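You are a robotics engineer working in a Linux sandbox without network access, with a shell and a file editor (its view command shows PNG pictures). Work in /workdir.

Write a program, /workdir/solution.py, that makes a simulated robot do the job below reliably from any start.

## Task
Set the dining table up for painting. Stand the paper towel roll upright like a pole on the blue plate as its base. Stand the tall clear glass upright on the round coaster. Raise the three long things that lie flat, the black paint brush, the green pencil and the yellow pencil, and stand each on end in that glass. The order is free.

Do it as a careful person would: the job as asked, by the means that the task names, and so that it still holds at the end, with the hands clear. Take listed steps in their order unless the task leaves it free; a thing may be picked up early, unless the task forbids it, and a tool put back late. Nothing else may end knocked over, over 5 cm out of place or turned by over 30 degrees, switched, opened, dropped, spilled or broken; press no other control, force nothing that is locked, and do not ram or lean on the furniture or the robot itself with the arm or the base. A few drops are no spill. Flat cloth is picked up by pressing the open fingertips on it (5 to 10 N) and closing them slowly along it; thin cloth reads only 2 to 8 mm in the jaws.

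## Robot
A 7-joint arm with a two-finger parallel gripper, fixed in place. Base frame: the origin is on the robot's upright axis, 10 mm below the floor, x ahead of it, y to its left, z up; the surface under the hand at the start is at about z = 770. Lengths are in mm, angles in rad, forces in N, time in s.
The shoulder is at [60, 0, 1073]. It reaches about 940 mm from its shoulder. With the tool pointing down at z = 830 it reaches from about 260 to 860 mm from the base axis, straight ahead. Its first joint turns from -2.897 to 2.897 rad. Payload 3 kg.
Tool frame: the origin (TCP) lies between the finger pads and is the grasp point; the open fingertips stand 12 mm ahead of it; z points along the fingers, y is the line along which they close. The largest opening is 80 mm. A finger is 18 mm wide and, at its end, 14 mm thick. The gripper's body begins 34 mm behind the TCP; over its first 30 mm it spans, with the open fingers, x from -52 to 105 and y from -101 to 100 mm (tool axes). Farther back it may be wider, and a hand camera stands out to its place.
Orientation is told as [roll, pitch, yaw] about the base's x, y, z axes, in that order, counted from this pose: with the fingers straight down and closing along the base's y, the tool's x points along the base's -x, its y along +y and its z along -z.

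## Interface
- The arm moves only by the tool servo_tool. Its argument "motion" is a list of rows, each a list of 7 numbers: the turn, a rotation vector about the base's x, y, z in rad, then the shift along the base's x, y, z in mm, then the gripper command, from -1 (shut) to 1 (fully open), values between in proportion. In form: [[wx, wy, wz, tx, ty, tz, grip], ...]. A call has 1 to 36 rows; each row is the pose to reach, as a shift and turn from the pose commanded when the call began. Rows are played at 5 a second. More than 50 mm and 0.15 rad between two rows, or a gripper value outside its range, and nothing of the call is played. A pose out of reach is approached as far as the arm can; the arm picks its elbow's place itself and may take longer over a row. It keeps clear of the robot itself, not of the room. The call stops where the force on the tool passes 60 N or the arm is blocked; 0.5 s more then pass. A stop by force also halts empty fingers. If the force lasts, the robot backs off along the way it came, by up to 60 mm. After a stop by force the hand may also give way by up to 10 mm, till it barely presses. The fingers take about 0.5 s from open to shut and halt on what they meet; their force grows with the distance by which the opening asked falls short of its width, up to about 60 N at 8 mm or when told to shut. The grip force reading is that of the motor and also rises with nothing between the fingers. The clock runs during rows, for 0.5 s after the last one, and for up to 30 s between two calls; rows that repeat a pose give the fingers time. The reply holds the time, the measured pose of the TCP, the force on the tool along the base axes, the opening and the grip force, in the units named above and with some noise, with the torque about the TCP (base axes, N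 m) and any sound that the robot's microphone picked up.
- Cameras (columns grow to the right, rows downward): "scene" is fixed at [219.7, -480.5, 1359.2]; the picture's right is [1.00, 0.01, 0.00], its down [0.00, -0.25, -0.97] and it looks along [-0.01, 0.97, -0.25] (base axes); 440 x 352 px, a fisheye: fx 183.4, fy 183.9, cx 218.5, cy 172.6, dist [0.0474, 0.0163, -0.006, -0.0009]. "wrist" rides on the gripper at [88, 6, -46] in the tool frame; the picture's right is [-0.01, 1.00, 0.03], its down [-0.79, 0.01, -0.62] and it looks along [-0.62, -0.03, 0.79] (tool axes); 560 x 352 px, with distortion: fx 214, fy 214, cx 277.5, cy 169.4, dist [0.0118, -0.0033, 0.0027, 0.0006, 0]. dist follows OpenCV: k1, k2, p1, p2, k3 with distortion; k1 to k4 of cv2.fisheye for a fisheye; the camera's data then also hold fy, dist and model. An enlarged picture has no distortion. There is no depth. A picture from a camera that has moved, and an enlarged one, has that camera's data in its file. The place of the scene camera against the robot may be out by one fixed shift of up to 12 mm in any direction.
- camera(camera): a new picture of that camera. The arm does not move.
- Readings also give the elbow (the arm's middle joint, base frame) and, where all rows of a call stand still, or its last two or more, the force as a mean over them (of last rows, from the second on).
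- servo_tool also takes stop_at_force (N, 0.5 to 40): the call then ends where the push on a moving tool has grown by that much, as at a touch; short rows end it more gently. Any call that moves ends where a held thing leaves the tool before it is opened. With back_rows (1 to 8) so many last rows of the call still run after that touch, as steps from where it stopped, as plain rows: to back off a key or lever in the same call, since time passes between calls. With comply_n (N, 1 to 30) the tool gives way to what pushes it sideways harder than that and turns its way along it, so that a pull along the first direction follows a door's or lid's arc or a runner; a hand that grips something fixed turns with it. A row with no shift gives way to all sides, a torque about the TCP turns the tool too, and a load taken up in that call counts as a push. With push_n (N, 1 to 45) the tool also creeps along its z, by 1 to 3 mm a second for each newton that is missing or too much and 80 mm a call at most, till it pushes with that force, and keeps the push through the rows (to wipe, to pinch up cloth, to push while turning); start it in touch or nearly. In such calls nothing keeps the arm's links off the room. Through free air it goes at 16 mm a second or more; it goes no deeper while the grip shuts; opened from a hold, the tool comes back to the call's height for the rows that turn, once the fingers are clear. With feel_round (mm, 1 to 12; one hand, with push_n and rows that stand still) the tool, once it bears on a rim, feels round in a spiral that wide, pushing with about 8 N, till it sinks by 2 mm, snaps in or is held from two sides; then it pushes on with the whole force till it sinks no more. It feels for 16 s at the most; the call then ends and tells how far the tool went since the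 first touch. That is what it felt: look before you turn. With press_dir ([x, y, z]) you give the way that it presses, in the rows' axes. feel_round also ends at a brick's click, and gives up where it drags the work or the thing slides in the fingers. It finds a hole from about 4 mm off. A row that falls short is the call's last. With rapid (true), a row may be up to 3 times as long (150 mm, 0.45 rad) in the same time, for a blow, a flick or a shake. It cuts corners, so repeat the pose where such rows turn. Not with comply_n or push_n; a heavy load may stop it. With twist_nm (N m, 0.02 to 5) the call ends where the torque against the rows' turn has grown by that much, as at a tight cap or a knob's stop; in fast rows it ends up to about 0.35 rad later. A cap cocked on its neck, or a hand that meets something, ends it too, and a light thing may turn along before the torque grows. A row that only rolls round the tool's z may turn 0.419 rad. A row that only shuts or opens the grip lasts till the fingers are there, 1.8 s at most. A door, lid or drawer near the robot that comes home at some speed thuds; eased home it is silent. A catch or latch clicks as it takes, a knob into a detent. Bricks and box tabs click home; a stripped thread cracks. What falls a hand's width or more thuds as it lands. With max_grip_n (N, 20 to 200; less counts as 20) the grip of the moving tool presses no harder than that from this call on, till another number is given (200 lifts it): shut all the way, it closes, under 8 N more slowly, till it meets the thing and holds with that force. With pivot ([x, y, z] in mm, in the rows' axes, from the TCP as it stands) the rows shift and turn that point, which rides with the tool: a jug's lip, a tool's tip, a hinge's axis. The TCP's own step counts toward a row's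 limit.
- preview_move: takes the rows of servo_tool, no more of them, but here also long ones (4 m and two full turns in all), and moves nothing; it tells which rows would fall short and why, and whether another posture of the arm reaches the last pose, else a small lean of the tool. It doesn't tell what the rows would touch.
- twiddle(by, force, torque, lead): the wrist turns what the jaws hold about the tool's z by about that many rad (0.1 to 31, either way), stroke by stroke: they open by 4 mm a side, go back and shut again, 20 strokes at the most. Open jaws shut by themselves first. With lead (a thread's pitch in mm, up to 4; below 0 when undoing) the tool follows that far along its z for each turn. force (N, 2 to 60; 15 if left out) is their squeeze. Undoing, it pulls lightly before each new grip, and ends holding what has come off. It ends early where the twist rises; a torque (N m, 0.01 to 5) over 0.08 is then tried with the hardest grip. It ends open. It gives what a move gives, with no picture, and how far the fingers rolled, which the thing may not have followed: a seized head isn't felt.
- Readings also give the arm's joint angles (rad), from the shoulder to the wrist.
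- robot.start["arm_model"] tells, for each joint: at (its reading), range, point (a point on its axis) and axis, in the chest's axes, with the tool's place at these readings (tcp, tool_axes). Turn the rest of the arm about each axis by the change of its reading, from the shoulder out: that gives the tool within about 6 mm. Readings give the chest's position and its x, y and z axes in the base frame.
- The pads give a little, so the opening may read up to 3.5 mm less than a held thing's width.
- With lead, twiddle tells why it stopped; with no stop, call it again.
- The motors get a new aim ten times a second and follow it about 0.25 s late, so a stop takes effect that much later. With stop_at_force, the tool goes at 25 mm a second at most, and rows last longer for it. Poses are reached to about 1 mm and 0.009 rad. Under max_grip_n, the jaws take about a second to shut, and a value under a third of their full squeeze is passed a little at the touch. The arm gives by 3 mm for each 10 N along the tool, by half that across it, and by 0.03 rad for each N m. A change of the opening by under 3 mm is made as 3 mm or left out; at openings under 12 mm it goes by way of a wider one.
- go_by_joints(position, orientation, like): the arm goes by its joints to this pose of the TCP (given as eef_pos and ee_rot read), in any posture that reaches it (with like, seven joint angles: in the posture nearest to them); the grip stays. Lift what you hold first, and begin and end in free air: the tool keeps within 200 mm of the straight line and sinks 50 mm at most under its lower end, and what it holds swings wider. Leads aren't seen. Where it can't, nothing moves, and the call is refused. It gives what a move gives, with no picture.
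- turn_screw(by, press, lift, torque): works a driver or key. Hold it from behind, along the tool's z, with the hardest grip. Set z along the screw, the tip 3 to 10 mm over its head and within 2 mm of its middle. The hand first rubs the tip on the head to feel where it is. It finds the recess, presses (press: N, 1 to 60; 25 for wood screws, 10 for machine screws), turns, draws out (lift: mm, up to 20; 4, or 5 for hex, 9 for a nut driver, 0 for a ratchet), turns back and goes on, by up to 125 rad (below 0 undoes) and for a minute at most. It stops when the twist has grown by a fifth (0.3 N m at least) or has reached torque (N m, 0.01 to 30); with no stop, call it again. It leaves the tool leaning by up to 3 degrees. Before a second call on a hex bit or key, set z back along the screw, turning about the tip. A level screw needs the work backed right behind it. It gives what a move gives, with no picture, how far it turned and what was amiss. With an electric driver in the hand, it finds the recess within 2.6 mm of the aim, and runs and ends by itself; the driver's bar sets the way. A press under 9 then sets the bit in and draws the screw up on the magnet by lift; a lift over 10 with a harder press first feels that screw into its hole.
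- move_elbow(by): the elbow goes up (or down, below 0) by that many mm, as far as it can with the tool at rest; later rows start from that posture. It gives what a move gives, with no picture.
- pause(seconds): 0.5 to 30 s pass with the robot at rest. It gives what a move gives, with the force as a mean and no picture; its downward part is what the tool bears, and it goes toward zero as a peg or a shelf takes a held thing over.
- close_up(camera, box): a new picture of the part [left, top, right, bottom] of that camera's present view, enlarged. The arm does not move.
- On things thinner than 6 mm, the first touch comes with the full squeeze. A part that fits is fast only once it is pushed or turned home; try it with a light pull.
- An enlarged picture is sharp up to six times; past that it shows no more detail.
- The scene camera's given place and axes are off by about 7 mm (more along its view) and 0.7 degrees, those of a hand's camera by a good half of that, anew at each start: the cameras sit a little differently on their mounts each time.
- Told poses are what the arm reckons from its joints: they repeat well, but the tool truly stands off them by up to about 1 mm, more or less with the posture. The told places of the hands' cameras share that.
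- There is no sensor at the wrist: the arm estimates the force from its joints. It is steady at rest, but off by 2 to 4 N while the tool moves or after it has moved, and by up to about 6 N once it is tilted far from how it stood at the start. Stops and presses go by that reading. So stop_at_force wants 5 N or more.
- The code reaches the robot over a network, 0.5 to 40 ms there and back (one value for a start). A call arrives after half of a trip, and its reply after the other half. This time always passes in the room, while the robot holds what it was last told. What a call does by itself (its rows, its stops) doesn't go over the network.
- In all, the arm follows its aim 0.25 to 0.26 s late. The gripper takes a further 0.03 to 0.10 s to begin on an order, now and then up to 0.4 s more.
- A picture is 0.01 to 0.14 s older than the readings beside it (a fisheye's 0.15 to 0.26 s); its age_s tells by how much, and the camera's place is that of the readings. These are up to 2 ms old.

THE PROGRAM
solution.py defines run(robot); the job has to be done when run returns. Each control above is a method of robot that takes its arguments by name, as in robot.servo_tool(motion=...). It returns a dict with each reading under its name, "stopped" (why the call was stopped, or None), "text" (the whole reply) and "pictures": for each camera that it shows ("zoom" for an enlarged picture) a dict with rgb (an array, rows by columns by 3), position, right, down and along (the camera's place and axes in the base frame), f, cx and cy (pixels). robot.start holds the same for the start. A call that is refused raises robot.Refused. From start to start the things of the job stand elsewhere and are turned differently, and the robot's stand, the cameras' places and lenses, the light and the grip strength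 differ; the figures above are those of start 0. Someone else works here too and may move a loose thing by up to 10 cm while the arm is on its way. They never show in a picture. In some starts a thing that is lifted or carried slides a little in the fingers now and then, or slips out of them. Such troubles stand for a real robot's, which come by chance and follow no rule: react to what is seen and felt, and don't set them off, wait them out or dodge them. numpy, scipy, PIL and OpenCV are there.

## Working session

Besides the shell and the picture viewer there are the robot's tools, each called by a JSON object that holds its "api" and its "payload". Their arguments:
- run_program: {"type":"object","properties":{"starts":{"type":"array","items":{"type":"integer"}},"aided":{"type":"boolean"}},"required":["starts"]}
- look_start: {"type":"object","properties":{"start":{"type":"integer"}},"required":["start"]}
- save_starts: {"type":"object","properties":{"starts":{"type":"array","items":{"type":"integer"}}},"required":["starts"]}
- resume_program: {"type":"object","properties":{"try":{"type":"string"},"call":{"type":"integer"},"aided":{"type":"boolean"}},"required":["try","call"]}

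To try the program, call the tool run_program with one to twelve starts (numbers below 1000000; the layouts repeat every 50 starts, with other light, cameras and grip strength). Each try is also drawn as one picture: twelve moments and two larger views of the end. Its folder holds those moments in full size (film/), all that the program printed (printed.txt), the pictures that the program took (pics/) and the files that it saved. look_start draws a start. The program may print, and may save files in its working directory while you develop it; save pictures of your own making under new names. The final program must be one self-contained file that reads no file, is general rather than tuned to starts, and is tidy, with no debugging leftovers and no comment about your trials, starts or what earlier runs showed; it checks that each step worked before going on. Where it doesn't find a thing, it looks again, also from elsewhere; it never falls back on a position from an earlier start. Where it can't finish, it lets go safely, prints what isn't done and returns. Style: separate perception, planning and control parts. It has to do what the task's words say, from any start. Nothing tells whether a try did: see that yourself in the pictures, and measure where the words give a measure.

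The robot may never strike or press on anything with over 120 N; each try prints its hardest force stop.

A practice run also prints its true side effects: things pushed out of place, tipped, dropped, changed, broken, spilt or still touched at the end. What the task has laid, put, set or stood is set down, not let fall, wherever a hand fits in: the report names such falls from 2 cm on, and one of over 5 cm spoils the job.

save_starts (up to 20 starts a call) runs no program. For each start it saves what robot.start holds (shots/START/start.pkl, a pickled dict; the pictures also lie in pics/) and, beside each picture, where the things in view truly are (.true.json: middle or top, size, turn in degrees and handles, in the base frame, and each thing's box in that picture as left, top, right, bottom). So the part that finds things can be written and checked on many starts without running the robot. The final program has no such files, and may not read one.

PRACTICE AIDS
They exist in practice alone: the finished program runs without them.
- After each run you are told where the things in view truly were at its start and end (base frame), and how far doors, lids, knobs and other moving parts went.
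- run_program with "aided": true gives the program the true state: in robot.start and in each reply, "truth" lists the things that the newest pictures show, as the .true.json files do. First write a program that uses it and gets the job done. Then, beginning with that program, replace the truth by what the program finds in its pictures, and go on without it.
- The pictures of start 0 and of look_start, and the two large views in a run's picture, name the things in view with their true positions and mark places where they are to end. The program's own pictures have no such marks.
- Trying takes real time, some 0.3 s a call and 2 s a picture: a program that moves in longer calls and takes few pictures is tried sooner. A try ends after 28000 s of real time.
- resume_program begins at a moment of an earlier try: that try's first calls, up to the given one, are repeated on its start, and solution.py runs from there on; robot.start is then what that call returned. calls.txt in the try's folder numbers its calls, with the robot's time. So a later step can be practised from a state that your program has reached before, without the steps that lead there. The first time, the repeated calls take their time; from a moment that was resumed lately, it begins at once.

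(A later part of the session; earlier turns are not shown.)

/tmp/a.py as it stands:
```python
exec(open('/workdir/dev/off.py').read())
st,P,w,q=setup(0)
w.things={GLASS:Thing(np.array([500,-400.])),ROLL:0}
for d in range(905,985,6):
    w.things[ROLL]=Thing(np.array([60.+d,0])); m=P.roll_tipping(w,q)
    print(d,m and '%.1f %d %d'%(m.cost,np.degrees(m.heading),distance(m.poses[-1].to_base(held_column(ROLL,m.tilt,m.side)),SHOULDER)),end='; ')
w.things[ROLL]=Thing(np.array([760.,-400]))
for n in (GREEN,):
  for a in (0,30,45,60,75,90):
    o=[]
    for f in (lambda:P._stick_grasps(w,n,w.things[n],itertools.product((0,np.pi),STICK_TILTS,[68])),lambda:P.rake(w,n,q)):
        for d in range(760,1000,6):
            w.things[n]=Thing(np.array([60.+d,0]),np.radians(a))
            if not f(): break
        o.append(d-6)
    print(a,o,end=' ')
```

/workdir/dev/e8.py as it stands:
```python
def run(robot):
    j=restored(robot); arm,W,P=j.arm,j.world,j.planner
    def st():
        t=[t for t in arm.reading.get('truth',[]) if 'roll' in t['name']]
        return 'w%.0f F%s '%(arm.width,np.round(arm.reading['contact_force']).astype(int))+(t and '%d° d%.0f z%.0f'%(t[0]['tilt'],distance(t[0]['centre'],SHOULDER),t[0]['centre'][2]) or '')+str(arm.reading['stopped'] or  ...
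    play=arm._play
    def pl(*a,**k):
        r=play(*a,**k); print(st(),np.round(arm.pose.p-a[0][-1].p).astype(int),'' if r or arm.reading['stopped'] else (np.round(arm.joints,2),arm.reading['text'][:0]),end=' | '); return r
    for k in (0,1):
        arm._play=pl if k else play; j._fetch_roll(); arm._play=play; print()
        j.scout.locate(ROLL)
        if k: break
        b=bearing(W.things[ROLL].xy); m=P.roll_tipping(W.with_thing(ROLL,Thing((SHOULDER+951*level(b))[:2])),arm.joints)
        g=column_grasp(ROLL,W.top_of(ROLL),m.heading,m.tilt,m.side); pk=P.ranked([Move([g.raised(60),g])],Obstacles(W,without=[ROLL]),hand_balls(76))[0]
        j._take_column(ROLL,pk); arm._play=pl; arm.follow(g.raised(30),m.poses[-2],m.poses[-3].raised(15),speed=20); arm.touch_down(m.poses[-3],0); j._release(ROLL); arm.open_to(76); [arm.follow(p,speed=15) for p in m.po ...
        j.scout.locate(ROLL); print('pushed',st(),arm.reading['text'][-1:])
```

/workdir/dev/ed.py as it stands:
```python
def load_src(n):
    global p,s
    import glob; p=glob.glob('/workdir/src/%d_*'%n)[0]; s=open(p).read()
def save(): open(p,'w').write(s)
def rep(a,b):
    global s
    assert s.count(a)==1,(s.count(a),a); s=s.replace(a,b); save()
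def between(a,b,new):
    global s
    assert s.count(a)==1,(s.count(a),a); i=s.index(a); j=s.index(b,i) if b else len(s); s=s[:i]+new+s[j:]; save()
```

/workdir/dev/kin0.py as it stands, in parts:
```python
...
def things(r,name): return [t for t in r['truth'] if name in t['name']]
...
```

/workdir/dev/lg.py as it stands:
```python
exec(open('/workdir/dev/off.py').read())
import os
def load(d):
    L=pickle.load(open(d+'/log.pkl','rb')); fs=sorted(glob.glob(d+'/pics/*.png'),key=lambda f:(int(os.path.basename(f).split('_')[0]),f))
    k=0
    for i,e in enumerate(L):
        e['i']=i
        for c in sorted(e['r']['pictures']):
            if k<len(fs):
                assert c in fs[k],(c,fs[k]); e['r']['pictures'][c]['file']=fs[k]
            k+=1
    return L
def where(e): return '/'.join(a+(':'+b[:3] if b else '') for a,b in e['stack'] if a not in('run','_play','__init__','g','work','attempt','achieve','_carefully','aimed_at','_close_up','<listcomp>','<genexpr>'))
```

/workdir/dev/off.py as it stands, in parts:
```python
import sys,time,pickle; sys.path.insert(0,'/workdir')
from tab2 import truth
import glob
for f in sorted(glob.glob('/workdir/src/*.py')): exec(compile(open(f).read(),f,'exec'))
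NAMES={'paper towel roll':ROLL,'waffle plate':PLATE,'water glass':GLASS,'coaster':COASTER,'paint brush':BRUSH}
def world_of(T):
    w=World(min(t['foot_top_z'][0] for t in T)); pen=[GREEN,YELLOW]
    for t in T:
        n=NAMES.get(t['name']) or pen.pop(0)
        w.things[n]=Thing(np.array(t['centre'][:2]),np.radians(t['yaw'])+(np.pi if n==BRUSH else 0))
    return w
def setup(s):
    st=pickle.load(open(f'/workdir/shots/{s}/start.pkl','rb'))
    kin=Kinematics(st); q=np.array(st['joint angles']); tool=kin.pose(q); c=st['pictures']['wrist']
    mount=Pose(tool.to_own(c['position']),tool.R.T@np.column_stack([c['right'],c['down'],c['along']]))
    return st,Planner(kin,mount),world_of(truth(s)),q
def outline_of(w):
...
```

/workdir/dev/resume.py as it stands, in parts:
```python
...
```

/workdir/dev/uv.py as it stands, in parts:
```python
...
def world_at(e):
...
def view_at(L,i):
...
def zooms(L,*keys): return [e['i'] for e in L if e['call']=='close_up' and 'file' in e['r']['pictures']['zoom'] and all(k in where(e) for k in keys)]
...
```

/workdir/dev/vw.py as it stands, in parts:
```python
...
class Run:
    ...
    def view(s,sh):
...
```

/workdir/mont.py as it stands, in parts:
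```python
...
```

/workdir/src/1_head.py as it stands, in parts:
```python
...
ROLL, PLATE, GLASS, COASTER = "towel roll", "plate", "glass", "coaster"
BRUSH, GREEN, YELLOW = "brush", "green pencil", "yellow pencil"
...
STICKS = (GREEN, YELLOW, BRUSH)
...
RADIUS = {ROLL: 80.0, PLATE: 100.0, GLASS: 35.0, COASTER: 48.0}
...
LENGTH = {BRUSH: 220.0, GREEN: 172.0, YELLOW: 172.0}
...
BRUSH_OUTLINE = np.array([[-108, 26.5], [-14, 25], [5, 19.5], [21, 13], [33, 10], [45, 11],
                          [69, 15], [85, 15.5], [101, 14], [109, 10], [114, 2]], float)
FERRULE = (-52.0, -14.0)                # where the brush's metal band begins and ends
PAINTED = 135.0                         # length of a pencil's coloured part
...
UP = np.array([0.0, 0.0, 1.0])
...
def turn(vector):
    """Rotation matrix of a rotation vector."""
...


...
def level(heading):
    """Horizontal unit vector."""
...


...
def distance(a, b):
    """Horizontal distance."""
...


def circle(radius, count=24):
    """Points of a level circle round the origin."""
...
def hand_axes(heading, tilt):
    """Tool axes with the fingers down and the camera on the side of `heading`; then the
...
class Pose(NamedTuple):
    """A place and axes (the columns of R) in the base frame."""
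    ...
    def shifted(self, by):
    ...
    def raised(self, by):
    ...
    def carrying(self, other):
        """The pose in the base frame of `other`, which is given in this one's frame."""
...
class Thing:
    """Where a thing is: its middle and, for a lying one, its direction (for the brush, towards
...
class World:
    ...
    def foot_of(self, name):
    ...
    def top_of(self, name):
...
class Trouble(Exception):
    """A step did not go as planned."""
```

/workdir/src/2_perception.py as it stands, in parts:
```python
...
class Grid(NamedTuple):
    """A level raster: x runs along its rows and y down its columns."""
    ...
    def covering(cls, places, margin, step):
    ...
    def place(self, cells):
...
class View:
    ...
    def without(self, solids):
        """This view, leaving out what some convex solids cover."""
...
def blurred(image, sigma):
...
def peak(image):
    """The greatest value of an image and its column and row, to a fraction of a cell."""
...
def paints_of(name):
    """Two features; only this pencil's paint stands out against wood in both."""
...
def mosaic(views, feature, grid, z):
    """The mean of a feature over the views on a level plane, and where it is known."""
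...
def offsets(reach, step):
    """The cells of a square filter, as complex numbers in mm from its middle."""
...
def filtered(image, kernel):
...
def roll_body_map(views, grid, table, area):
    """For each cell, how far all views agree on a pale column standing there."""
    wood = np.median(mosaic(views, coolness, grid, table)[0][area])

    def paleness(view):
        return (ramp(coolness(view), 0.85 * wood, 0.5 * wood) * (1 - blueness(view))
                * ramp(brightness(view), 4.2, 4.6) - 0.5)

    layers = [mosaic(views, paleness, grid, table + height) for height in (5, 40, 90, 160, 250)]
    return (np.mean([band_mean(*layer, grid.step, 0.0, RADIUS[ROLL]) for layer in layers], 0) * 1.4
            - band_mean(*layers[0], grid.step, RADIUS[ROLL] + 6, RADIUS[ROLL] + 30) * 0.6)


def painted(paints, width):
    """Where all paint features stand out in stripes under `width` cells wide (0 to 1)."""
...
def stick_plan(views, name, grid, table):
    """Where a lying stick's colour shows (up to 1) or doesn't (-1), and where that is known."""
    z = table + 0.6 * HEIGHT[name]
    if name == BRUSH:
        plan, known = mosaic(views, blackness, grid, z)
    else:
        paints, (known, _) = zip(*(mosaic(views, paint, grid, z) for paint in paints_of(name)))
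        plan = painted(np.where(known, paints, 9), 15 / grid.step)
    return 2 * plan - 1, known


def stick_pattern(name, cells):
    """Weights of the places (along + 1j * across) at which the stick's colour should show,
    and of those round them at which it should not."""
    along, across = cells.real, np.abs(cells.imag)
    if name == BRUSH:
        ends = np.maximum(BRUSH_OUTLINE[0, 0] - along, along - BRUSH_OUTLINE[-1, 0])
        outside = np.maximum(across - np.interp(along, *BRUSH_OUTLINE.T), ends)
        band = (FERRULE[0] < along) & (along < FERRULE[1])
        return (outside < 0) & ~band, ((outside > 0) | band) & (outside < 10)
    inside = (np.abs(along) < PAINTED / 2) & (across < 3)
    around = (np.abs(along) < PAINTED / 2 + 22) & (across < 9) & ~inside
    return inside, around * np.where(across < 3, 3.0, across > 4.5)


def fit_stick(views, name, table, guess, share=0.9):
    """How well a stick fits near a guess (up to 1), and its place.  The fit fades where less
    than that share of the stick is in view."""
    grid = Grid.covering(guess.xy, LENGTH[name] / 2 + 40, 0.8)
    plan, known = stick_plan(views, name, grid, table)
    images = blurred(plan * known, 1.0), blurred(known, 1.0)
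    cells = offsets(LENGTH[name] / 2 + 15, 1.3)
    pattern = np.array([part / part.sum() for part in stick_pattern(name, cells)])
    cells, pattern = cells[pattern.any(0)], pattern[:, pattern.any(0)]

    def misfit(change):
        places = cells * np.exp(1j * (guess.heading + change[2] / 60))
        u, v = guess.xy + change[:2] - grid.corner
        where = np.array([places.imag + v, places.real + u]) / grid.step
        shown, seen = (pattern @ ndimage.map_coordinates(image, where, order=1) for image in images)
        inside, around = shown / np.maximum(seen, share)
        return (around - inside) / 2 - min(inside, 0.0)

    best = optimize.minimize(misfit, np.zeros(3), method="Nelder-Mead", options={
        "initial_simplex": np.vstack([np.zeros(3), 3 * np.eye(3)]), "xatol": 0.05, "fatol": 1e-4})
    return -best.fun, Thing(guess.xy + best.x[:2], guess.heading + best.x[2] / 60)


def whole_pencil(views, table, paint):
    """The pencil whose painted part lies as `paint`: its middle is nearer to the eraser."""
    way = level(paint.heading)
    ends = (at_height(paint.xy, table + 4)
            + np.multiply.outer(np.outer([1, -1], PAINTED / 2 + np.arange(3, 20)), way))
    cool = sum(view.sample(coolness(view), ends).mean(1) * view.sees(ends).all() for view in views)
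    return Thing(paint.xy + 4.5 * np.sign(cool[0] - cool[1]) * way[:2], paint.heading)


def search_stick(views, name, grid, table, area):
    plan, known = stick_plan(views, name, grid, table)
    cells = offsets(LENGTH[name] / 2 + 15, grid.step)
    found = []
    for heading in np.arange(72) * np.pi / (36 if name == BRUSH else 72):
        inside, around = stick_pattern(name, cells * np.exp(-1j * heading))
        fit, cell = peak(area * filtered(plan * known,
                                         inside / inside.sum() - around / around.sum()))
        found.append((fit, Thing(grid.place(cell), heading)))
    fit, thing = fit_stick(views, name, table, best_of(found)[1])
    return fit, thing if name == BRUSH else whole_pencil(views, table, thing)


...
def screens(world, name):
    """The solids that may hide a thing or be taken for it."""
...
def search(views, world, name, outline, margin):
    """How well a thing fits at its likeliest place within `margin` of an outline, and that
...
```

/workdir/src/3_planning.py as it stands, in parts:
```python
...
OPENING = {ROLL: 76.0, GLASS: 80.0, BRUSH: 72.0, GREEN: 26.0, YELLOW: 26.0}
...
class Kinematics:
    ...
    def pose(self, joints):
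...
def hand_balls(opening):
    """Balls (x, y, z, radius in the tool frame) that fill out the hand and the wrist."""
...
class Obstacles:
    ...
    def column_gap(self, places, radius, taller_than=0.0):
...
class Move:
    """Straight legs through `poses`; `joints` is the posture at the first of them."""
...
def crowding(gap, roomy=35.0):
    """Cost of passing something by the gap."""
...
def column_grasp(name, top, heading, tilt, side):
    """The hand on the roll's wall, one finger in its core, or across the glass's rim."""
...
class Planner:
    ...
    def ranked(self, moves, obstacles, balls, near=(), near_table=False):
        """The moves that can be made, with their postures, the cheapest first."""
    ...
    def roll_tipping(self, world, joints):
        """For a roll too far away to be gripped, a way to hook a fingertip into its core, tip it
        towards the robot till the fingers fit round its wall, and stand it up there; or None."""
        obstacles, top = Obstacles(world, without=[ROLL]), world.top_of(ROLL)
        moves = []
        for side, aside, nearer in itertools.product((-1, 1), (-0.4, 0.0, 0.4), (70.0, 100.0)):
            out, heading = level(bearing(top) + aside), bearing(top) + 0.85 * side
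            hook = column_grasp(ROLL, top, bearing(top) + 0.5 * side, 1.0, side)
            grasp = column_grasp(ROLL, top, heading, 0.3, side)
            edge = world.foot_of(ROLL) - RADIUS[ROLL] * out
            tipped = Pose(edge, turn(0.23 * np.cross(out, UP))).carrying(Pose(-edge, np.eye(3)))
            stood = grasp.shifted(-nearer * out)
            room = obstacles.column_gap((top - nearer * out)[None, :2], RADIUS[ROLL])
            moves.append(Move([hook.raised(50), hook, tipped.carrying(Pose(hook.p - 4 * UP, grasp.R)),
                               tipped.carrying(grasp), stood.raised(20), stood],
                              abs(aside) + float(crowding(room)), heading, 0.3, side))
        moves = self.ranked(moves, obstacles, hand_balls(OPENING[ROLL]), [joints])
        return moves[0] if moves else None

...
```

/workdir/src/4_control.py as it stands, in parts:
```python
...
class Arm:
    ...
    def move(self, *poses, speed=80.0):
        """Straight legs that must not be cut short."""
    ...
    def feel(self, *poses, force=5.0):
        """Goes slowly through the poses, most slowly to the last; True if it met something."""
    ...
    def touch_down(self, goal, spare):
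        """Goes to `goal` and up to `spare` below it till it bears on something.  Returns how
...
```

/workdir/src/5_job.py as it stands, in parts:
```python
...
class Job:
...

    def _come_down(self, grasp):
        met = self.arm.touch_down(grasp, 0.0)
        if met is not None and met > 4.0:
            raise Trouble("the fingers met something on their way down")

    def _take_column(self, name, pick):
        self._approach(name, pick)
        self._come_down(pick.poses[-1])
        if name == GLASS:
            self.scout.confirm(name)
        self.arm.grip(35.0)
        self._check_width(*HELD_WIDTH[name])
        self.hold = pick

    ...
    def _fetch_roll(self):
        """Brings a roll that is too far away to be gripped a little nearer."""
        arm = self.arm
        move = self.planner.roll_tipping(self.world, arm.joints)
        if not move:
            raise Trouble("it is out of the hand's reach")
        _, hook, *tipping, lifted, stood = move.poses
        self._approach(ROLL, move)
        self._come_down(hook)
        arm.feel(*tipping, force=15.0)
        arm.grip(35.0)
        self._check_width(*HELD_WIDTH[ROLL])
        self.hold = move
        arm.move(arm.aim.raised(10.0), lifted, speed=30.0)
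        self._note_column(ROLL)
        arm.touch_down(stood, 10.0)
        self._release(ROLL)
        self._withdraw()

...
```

{"api": "resume_program", "payload": {"try": "022_start462", "call": 79, "aided": true}}

```text
start 462: the program ran to its end; ended at 218 s after 57 calls; force stops 0; side effects: none; picture: runs/029_start462/film.png
truly, at the start (base frame, mm): paper towel roll middle [643.0, -658.0, 907.0], turned -118.0 degrees; waffle plate middle [327.0, -644.0, 780.0], turned 1.0 degrees; water glass middle [657.0, -345.0, 838.0], turned 153.0 degrees; coaster middle [403.0, -404.0, 771.0], turned 20.0 degrees; paint brush middle [81.0, -423.0, 776.0], turned -120.0 degrees; pencil middle [689.0, -172.0, 772.0], turned 11.0 degrees; pencil middle [499.0, -83.0, 772.0], turned -75.0 degrees
truly, at the end (base frame, mm): paper towel roll middle [645.0, -626.0, 907.0], turned -108.0 degrees; waffle plate middle [327.0, -644.0, 780.0], turned 1.0 degrees; water glass middle [657.0, -345.0, 838.0], turned 153.0 degrees; coaster middle [403.0, -404.0, 771.0], turned 20.0 degrees; paint brush middle [81.0, -423.0, 776.0], turned -120.0 degrees; pencil middle [499.0, -83.0, 772.0], turned -75.0 degrees

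w55 F[-2  1 -4] 13° d917 z936 [0 0 0]  | w55 F[-1  1 -1] 13° d917 z922 [0 0 0]  | w58 F[-1  0  2] 13° d917 z922 [-1  0  1]  | w69 F[-1  1  1] 13° d918 z921 [ 0  0 -1]  | w76 F[-1  0  1] 12° d920 z921 [0 0 0]  | w76 F[0 0 1] 11° d923 z920 [0 0 0]  | w76 F[1 2 4] 0° d953 z907 [0 0 2]  | w76 F[-1  1  0] 0° d953 z907 [-1  0  0]  | pushed w76 F[1 0 1] 0° d953 z907 ]
w76 F[-1  1  0] 0° d954 z907stopped in row 15: [0 0 5]  | w76 F[-1  0  1] 0° d954 z907 [0 0 0]  | w76 F[0 1 1] 0° d955 z907stopped in row 6:  [0 1 3]  | w76 F[1 2 0] 0° d955 z907 [0 0 0]  | w76 F[1 2 0] 0° d956 z907stopped in row 5:  [0 0 3]  | w76 F[-2  1  3] 11° d927 z920stopped in row 21: [ 0 -3 16]  | w57 F[-3  1  2] 11° d923 z919 [-1  0 -1]  | w56 F[-4  4 10] 1° d853 z909 [0 0 0]  | w55 F[ 0  0 -2] 0° d855 z908stopped in row 2:  [ 0  0 26]  | w55 F[-1  1 -2] 0° d855 z912 [0 0 1]  | w55 F[-1 -1 -2] 0° d856 z908stopped in row 4:  [ 0  0 26]  | w61 F[ 0 -2  2] 0° d855 z907 [0 0 0]  | w69 F[-1  0  1] 0° d857 z907 [0 0 0]  | w69 F[0 0 0] 0° d857 z907 [  0   1 -13] (array([-0.79,  1.05, -0.02,  0.43, -0.21,  1.47, -2.28]), '') | w80 F[0 0 0] 0° d857 z907 [0 0 0]  |
```

```bash
cd /workdir && export OMP_NUM_THREADS=1 OPENBLAS_NUM_THREADS=1; cat > /tmp/e.py <<'E'
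exec(open('/workdir/dev/ed.py').read())
load_src(3)
between('''            grasp = column_grasp(ROLL, top, heading, 0.3, side)''','        moves = self.ranked(moves, obstacles, hand_balls(OPENING[ROLL])','''            grasp = Pose(column_grasp(ROLL, top, heading, 1.0, side).p - 6.0 * UP,
                         hand_axes(heading, 0.3))
            edge = world.foot_of(ROLL) - RADIUS[ROLL] * out
            tipped = Pose(edge, turn(0.23 * np.cross(out, UP))).carrying(grasp.shifted(-edge))
            stood = grasp.shifted(-nearer * out)
            room = obstacles.column_gap((top - nearer * out)[None, :2], RADIUS[ROLL])
            moves.append(Move([hook.raised(50), hook, tipped, stood.raised(12), stood],
                              abs(aside) + float(crowding(room)), heading, 0.3, side))
''')
load_src(5)
rep("_, hook, *tipping, lifted, stood = move.poses","_, hook, tipped, lifted, stood = move.poses")
rep('''        self._come_down(hook)
        arm.feel(*tipping, force=15.0)
''','''        arm.feel(hook.raised(10.0), hook)
        if arm.pose.p[2] > hook.p[2] + 7.0:
            raise Trouble("the fingertip did not get into its core")
        arm.feel(tipped, force=15.0)
''')
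rep('''    def _come_down(self, grasp):
        met = self.arm.touch_down(grasp, 0.0)
        if met is not None and met > 4.0:
            raise Trouble("the fingers met something on their way down")

''','')
rep('''        self._come_down(pick.poses[-1])
''','''        met = self.arm.touch_down(pick.poses[-1], 0.0)
        if met is not None and met > 4.0:
            raise Trouble("the fingers met something on their way down")
''')
E
python /tmp/e.py; python /tmp/a.py | sed 's/None; 0.*//'; echo
sed -i "s/j._take_column(ROLL,pk); arm._play=pl; /j._take_column(ROLL,pk); /; s/g=column_grasp(ROLL,W.top_of(ROLL),m.heading,m.tilt,m.side);/g=column_grasp(ROLL,W.top_of(ROLL),m.heading,m.tilt,m.side).raised(12);/; s/arm._play=pl if k else play/arm._play=pl/" dev/e8.py
python dev/resume.py 022_start462 79 dev/e8.py
```

```text
905 1.2 -48 797; 911 1.2 -48 803; 917 1.2 -48 809; 923 1.2 -48 815; 929 1.2 -48 821; 935 1.3 -48 827; 941 1.3 -48 833; 947 1.4 -48 839; 953 1.7 -48 845; 959 None; 965 None; 971 None; 977 None; 983 
```

{"api": "resume_program", "payload": {"try": "022_start462", "call": 79, "aided": true}}

```text
start 462: the program ran to its end; ended at 227 s after 60 calls; force stops 0; side effects: none; picture: runs/030_start462/film.png
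truly, at the start (base frame, mm): paper towel roll middle [643.0, -658.0, 907.0], turned -118.0 degrees; waffle plate middle [327.0, -644.0, 780.0], turned 1.0 degrees; water glass middle [657.0, -345.0, 838.0], turned 153.0 degrees; coaster middle [403.0, -404.0, 771.0], turned 20.0 degrees; paint brush middle [81.0, -423.0, 776.0], turned -120.0 degrees; pencil middle [689.0, -172.0, 772.0], turned 11.0 degrees; pencil middle [499.0, -83.0, 772.0], turned -75.0 degrees
truly, at the end (base frame, mm): paper towel roll middle [655.0, -603.0, 907.0], turned -112.0 degrees; waffle plate middle [327.0, -644.0, 780.0], turned 1.0 degrees; water glass middle [657.0, -345.0, 838.0], turned 153.0 degrees; coaster middle [403.0, -404.0, 771.0], turned 20.0 degrees; paint brush middle [81.0, -423.0, 776.0], turned -120.0 degrees; pencil middle [689.0, -172.0, 772.0], turned 11.0 degrees; pencil middle [499.0, -83.0, 772.0], turned -75.0 degrees
w76 F[0 0 0] 0° d930 z907 [0 0 0]  | w76 F[0 2 2] 0° d930 z907stopped in row 13: [0 0 2]  | w76 F[ 0 -1  4] 11° d891 z920 [0 0 2]  | w63 F[0 0 6] 12° d888 z920 [1 0 3]  | w53 F[ 0 -1 -3] 4° d811 z913 [ 0  0 -1]  | w53 F[ 1  0 -1] 4° d811 z913stopped in row 5:  [ 0  0 21]  | w53 F[ 1  0 -3] 4° d810 z914 [ 0  0 -1]  | w53 F[ 0 -1 -1] 4° d811 z913stopped in row 5:  [ 0  0 21]  | w59 F[-2  0  3] 4° d813 z912 [0 0 1]  | w68 F[-2  0  3] 2° d810 z910 [0 0 1]  | w68 F[-2  0  0] 0° d808 z907 [0 0 0]  | w80 F[-2  0  0] 0° d808 z907 [ 0 -1  0]  | 
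pushed w76 F[1 2 1] 0° d953 z907 ]
w76 F[-3  3  5] 0° d954 z907 [0 1 2]  | w76 F[-1  0  1] 14° d919 z922 [0 0 0]  | w58 F[ 0 -1  0] 14° d915 z922 [0 0 0]  | w56 F[ 0 -1 -3] 4° d843 z920 [0 0 0]  | w56 F[-1  0 -3] 3° d842 z912stopped in row 8:  [ 0  1 15]  | w56 F[ 0  0 -3] 3° d842 z914 [ 0  0 -1]  | w56 F[ 0  1 -2] 3° d843 z912stopped in row 5:  [ 0  0 15]  | w62 F[-2  1  1] 0° d847 z907 [0 0 0]  | w70 F[-2  1  1] 0° d847 z907 [0 0 0]  | w70 F[ 0  1 -1] 0° d847 z907 [0 0 0]  | w80 F[0 1 0] 0° d847 z907 [0 0 0]  |
```

```bash
cd /workdir && export OMP_NUM_THREADS=1 OPENBLAS_NUM_THREADS=1; cat > /tmp/e.py <<'E'
exec(open('/workdir/dev/ed.py').read())
load_src(2)
between('def stick_pattern(','def whole_pencil(','''def stick_pattern(name, cells):
    """Weights of the places (along + 1j * across) at which the stick's colour should show,
    and of some parts round them in which it should not."""
    along, across = cells.real, cells.imag
    if name == BRUSH:
        ends = np.maximum(BRUSH_OUTLINE[0, 0] - along, along - BRUSH_OUTLINE[-1, 0])
        outside = np.maximum(np.abs(across) - np.interp(along, *BRUSH_OUTLINE.T), ends)
        band = (FERRULE[0] < along) & (along < FERRULE[1])
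        parts = [(outside < 0) & ~band, ((outside > 0) | band) & (outside < 10)]
    else:
        half = PAINTED / 2
        boxes = [(0, 0, half, 3), (0, -7, half, 2.5), (0, 7, half, 2.5),
                 (-half - 20, 0, 20, 3), (half + 20, 0, 20, 3)]
        parts = [(np.abs(along - x) < long) & (np.abs(across - y) < wide)
                 for x, y, long, wide in boxes]
    return np.array([part / part.sum() for part in parts])


def fit_stick(views, name, table, guess, share=0.9):
    """How well a stick fits near a guess (up to 1), and its place.  The fit fades where less
    than that share of the stick is in view."""
    grid = Grid.covering(guess.xy, LENGTH[name] / 2 + 45, 0.8)
    plan, known = stick_plan(views, name, grid, table)
    images = blurred(plan * known, 1.0), blurred(known, 1.0)
    cells = offsets(LENGTH[name] / 2 + 22, 1.3)
    pattern = stick_pattern(name, cells)
    cells, pattern = cells[pattern.any(0)], pattern[:, pattern.any(0)]

    def misfit(change):
        places = cells * np.exp(1j * (guess.heading + change[2] / 60))
        u, v = guess.xy + change[:2] - grid.corner
        where = np.array([places.imag + v, places.real + u]) / grid.step
        shown, seen = (pattern @ ndimage.map_coordinates(image, where, order=1) for image in images)
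        inside, *around = shown / np.maximum(seen, [share] + [0.2] * (len(seen) - 1))
        return (np.mean(around) + max(around)) / 2 - inside

    best = optimize.minimize(misfit, np.zeros(3), method="Nelder-Mead", options={
        "initial_simplex": np.vstack([np.zeros(3), 3 * np.eye(3)]), "xatol": 0.05, "fatol": 1e-4})
    return -best.fun, Thing(guess.xy + best.x[:2], guess.heading + best.x[2] / 60)


''')
rep('''    """Where a lying stick's colour shows (up to 1) or doesn't (-1), and where that is known."""''','''    """Where a lying stick's colour shows (0 to 1), and where that is known."""''')
rep('''        plan, known = mosaic(views, blackness, grid, z)
    else:
        paints, (known, _) = zip(*(mosaic(views, paint, grid, z) for paint in paints_of(name)))
        plan = painted(np.where(known, paints, 9), 15 / grid.step)
    return 2 * plan - 1, known
''','''        return mosaic(views, blackness, grid, z)
    paints, (known, _) = zip(*(mosaic(views, paint, grid, z) for paint in paints_of(name)))
    return painted(np.where(known, paints, 9), 15 / grid.step), known
''')
rep('''    cells = offsets(LENGTH[name] / 2 + 15, grid.step)''','''    cells = offsets(LENGTH[name] / 2 + 22, grid.step)''')
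rep('''        inside, around = stick_pattern(name, cells * np.exp(-1j * heading))
        fit, cell = peak(area * filtered(plan * known,
                                         inside / inside.sum() - around / around.sum()))
''','''        inside, *around = stick_pattern(name, cells * np.exp(-1j * heading))
        fit, cell = peak(area * filtered(plan * known, inside - np.mean(around, 0)))
''')
rep('''    wood = np.median(mosaic(views, coolness, grid, table)[0][area])
''','''    plan, known = mosaic(views, coolness, grid, table)
    wood = min(np.percentile(np.append(plan[area & (known > 0)], 0.0), 40), -0.1)
''')
E
python /tmp/e.py
cat > dev/t_sticks.py <<'E'
exec(open('/workdir/dev/uv.py').read())
import collections
out=collections.defaultdict(list)
for d in sorted(sum((glob.glob('runs/%s_*'%a) for a in sys.argv[1:]),[])):
    L=load(d); z=zooms(L,'survey','wide_views'); corr=Pose(*L[-1]['world']['corr']); V=[view_at(L,i) for i in z]
    for v in V: v.pose=v.told.carrying(corr)
    k=[e['i'] for e in L if 'survey' in where(e)][-1]+1; w0=world_at(L[k])
    for n in STICKS:
        f,t=search(V,w0,n,w0.outline,80); out['survey '+n].append((f,d[-3:],distance(t.xy,w0.things[n].xy)))
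        h=level(t.heading)*LENGTH[n]/2; sol=np.vstack([w0.top_of(n)+e*h+circle(32 if n==BRUSH else 10) for e in (-1,1)])
        for a in range(len(V)-12,len(V),4):
            f,t=search([v.without([sol]) for v in V[a:a+4]],w0,n,w0.outline,80); out['false '+n].append((-f,d[-3:],z[a]))
        for i in zooms(L,'look_at:'+n[:3])[:1]:
            w=world_at(L[i]); f,t=search([view_at(L,i)],w,n,w.things[n].xy,110); out['near '+n].append((f,d[-3:],distance(t.xy,world_at(L[i+1]).things[n].xy)))
        for i in zooms(L,'confirm:'+n[:3])[:1]:
            w=world_at(L[i]); f,t=fit_stick([view_at(L,i).without(screens(w,n))],n,w.table,w.things[n],.45); out['hover '+n].append((f,d[-3:],distance(t.xy,w.things[n].xy)))
for k in sorted(out): o=sorted(out[k]); print(k,' '.join('%.2f@%s/%.0f'%x for x in o[:4]),'med %.2f'%o[len(o)//2][0],'maxd %.0f'%max(x[2] for x in o))
E
python dev/t_sticks.py 021 > /tmp/o1 & python dev/t_sticks.py 022; wait; cat /tmp/o1; python - <<'E'
exec(open('/workdir/dev/uv.py').read())
L=load('runs/022_start452')
for i in (155,157,159,161,169,180): w=world_at(L[i]); print('%.2f'%search([view_at(L,i)],w,YELLOW,w.things[YELLOW].xy,110)[0],end=' ')
for d,i in (('460',253),('461',275)):
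    L=load('runs/022_start'+d); w=world_at(L[i]); z=[k for k in zooms(L,'_search_table') if k<=i]; print('%.2f'%search([view_at(L,k) for k in z],w,GREEN,w.outline,80)[0],end=' ')
E
```

```text
false brush -0.49@459/41 -0.47@458/41 -0.39@463/39 -0.37@454/39 med -0.31 maxd 49
false green pencil -0.55@455/38 -0.39@461/39 -0.22@457/33 -0.19@456/33 med -0.08 maxd 49
false yellow pencil -0.66@455/33 -0.64@453/38 -0.63@457/28 -0.63@453/33 med -0.38 maxd 49
hover brush 0.65@455/1 0.65@462/1 0.66@463/1 0.67@459/2 med 0.68 maxd 4
hover green pencil 0.81@452/2 0.81@456/5 0.83@460/5 0.85@463/4 med 0.87 maxd 8
hover yellow pencil 0.68@454/7 0.72@463/8 0.78@459/3 0.79@456/6 med 0.85 maxd 8
near brush 0.67@458/0 0.77@453/0 0.78@452/0 0.79@462/0 med 0.82 maxd 0
near green pencil 0.74@453/1 0.77@462/0 0.78@455/1 0.79@452/1 med 0.89 maxd 2
near yellow pencil 0.45@456/2 0.55@454/2 0.81@459/0 0.85@463/1 med 0.90 maxd 2
survey brush 0.70@452/0 0.72@462/0 0.73@457/0 0.75@460/0 med 0.76 maxd 0
survey green pencil 0.90@463/1 0.91@457/1 0.91@460/1 0.91@458/1 med 0.92 maxd 1
survey yellow pencil 0.86@461/2 0.90@452/0 0.91@462/0 0.91@459/0 med 0.93 maxd 2
false brush -0.44@422/41 -0.37@436/42 -0.32@401/42 -0.30@422/31 med -0.22 maxd 42
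false green pencil -0.50@400/27 -0.47@400/32 -0.09@401/32 -0.09@401/42 med -0.06 maxd 42
false yellow pencil -0.78@400/27 -0.65@401/32 -0.58@422/31 -0.57@436/32 med -0.38 maxd 42
hover brush 0.66@400/2 0.69@422/0 0.74@401/3 0.79@436/4 med 0.74 maxd 4
hover green pencil -0.00@422/0 0.87@400/2 0.89@436/8 0.90@401/7 med 0.89 maxd 8
hover yellow pencil 0.73@401/3 0.78@422/5 0.89@400/7 0.89@436/5 med 0.89 maxd 7
near brush 0.70@400/0 0.78@401/0 0.78@422/0 0.84@436/0 med 0.78 maxd 0
near green pencil 0.89@422/1 0.91@436/1 0.91@401/1 0.92@400/1 med 0.91 maxd 1
near yellow pencil 0.55@422/0 0.82@400/4 0.92@436/1 0.93@401/1 med 0.92 maxd 4
survey brush 0.71@436/1 0.74@422/0 0.78@400/0 0.79@401/0 med 0.78 maxd 1
survey green pencil 0.87@436/1 0.90@422/0 0.92@401/1 0.93@400/1 med 0.92 maxd 1
survey yellow pencil 0.86@400/0 0.92@422/0 0.92@436/1 0.93@401/0 med 0.92 maxd 1
0.42 0.49 0.65 0.63 0.52 0.65 0.42 0.54 
```

```bash
cd /workdir && wc -l src/*.py && cat src/1_head.py && cat dev/build.sh
```

```text
  199 src/1_head.py
  495 src/2_perception.py
  639 src/3_planning.py
  141 src/4_control.py
  482 src/5_job.py
 1956 total
"""Set the dining table up for painting.

The towel roll goes onto the plate, the glass onto the coaster, and the two pencils and the
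brush are stood in the glass.  Lengths are in mm, angles in rad, forces in N.

Parts: the things and geometry, perception, planning, control, the job.
"""
import copy
import heapq
import itertools
from dataclasses import dataclass, field, replace
from typing import NamedTuple

import cv2
import numpy as np
from scipy import ndimage, optimize
from scipy.spatial.transform import Rotation

# ======================================================================================
# The things and geometry
# ======================================================================================

ROLL, PLATE, GLASS, COASTER = "towel roll", "plate", "glass", "coaster"
BRUSH, GREEN, YELLOW = "brush", "green pencil", "yellow pencil"
PENCILS = (GREEN, YELLOW)
STICKS = (GREEN, YELLOW, BRUSH)
BASE_OF = {ROLL: PLATE, GLASS: COASTER}

RADIUS = {ROLL: 80.0, PLATE: 100.0, GLASS: 35.0, COASTER: 48.0}
HEIGHT = {ROLL: 279.0, PLATE: 21.0, GLASS: 140.0, COASTER: 7.0,
          BRUSH: 17.0, GREEN: 7.6, YELLOW: 7.6}
LENGTH = {BRUSH: 220.0, GREEN: 172.0, YELLOW: 172.0}
SEAT = {PLATE: 14.0, COASTER: 7.0}      # height at which a base carries its load
CORE_RADIUS = 19.5                      # of the hole in the roll's card tube
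RING = {GLASS: 34.5, COASTER: 37.1}     # radius of the dark line that each of them shows
GLASS_FLOOR = 9.0                       # thickness of the glass's bottom
GLASS_FOOT = 29.0                       # and its radius
# The brush's half width along its length, from the bristles' end to the handle's end.
BRUSH_OUTLINE = np.array([[-108, 26.5], [-14, 25], [5, 19.5], [21, 13], [33, 10], [45, 11],
                          [69, 15], [85, 15.5], [101, 14], [109, 10], [114, 2]], float)
FERRULE = (-52.0, -14.0)                # where the brush's metal band begins and ends
PAINTED = 135.0                         # length of a pencil's coloured part
SPREAD = {BRUSH: 80.0, GREEN: 45.0, YELLOW: 45.0}   # how far each may lean out of the glass

UP = np.array([0.0, 0.0, 1.0])
SHOULDER = np.array([60.0, 0.0, 1073.0])
TOOL_AT_ZERO = np.diag([-1.0, 1.0, -1.0])
ROUGH_TABLE = 770.0


def turn(vector):
    """Rotation matrix of a rotation vector."""
    return Rotation.from_rotvec(vector).as_matrix()


def turn_between(start, end):
    """Rotation vector, in base axes, that takes the axes `start` to `end`."""
    return Rotation.from_matrix(end @ np.swapaxes(start, -1, -2)).as_rotvec()


def level(heading):
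    """Horizontal unit vector."""
    return np.array([np.cos(heading), np.sin(heading), 0.0])


def at_height(xy, z):
    return np.array([xy[0], xy[1], z], float)


def bearing(xy):
    """Direction in which the shoulder sees a place."""
    return float(np.arctan2(xy[1] - SHOULDER[1], xy[0] - SHOULDER[0]))


def wrapped(angle):
    return (angle + np.pi) % (2 * np.pi) - np.pi


def distance(a, b):
    """Horizontal distance."""
    return float(np.hypot(a[0] - b[0], a[1] - b[1]))


def circle(radius, count=24):
    """Points of a level circle round the origin."""
    return np.array([radius * level(a) for a in np.linspace(0, 2 * np.pi, count, endpoint=False)])


def hand_axes(heading, tilt):
    """Tool axes with the fingers down and the camera on the side of `heading`; then the
    fingers lean towards `heading` by `tilt`."""
    return turn([0, 0, heading]) @ turn([0, -tilt, 0]) @ np.diag([1.0, -1.0, -1.0])


class Pose(NamedTuple):
    """A place and axes (the columns of R) in the base frame."""
    p: np.ndarray
    R: np.ndarray

    def shifted(self, by):
        return Pose(self.p + by, self.R)

    def raised(self, by):
        return self.shifted(by * UP)

    def carrying(self, other):
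        """The pose in the base frame of `other`, which is given in this one's frame."""
        return Pose(self.to_base(other.p), self.R @ other.R)

    def to_base(self, points):
        return np.asarray(points) @ self.R.T + self.p

    def to_own(self, points):
        return (np.asarray(points) - self.p) @ self.R


def tool_pose(reading):
    R = Rotation.from_euler("xyz", reading["ee_rot"]).as_matrix() @ TOOL_AT_ZERO
    return Pose(np.array(reading["eef_pos"], float), R)


def steps_along(poses, stride, swing):
    """Poses along the straight legs from poses[0] on, at most `stride` and `swing` apart."""
    steps = []
    for a, b in zip(poses, poses[1:]):
        shift, twist = b.p - a.p, turn_between(a.R, b.R)
        count = int(np.ceil(max(np.linalg.norm(shift) / stride,
                                np.linalg.norm(twist) / swing, 1e-6)))
        steps += [Pose(a.p + shift * k / count, turn(twist * k / count) @ a.R)
                  for k in range(1, count + 1)]
    return steps


@dataclass
class Thing:
    """Where a thing is: its middle and, for a lying one, its direction (for the brush, towards
    the handle's end)."""
    xy: np.ndarray
    heading: float = 0.0


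@dataclass
class World:
    """What is known of the table and the things on it."""
    table: float
    things: dict = field(default_factory=dict)
    standing: dict = field(default_factory=dict)   # ends of the sticks, from the glass's foot
    outline: np.ndarray = None                     # of the part of the table top that was seen

    def off_base(self, name):
        """How far a thing is from the middle of its base, if it has one and both are known."""
        if not {name, BASE_OF.get(name)} <= set(self.things):
            return np.inf
        return distance(self.things[name].xy, self.things[BASE_OF[name]].xy)

    def overlaps_base(self, name):
        return name in BASE_OF and self.off_base(name) < RADIUS[name] + RADIUS[BASE_OF[name]] - 8

    def foot_of(self, name):
        seat = SEAT[BASE_OF[name]] if self.overlaps_base(name) else 0.0
        return at_height(self.things[name].xy, self.table + seat)

    def top_of(self, name):
        return self.foot_of(name) + HEIGHT[name] * UP

    def with_thing(self, name, thing):
        return replace(self, things={**self.things, name: thing})

    def with_placed(self, name):
        """This world with the roll or the glass on its base."""
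        return self.with_thing(name, self.things[BASE_OF[name]])

    def with_upright(self, name):
        """This world with a stick standing in the middle of the glass."""
        ends = np.outer([GLASS_FLOOR, GLASS_FLOOR + LENGTH[name]], UP)
        return replace(self, standing={**self.standing, name: ends})

    def solid_of(self, name, spare=3.0):
        """Points round a standing thing and what stands in it."""
        foot, ring = self.foot_of(name), circle(RADIUS[name] + spare)
        inside = [circle(SPREAD[stick]) + LENGTH[stick] * UP
                  for stick in self.standing if name == GLASS]
        return foot + np.vstack([ring, ring + HEIGHT[name] * UP, *inside])

    def inside_table(self, xy):
        """How far a place lies inside the table's edge."""
        return cv2.pointPolygonTest(self.outline, (float(xy[0]), float(xy[1])), True)

    def table_bearing(self):
        """Direction of the middle of the table's part that is in reach."""
        arc = SHOULDER + circle(600.0, 120)
        depth = np.array([self.inside_table(place) for place in arc])
        return bearing(arc[depth >= min(depth.max(), 0)].mean(0))


class Trouble(Exception):
    """A step did not go as planned."""


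#!/bin/sh
cd /workdir && cat src/*.py > solution.py && if [ "$1" != final ]; then cat dev/rec.py >> solution.py; fi; python -c "import ast;ast.parse(open('solution.py').read())"; wc -l solution.py
```

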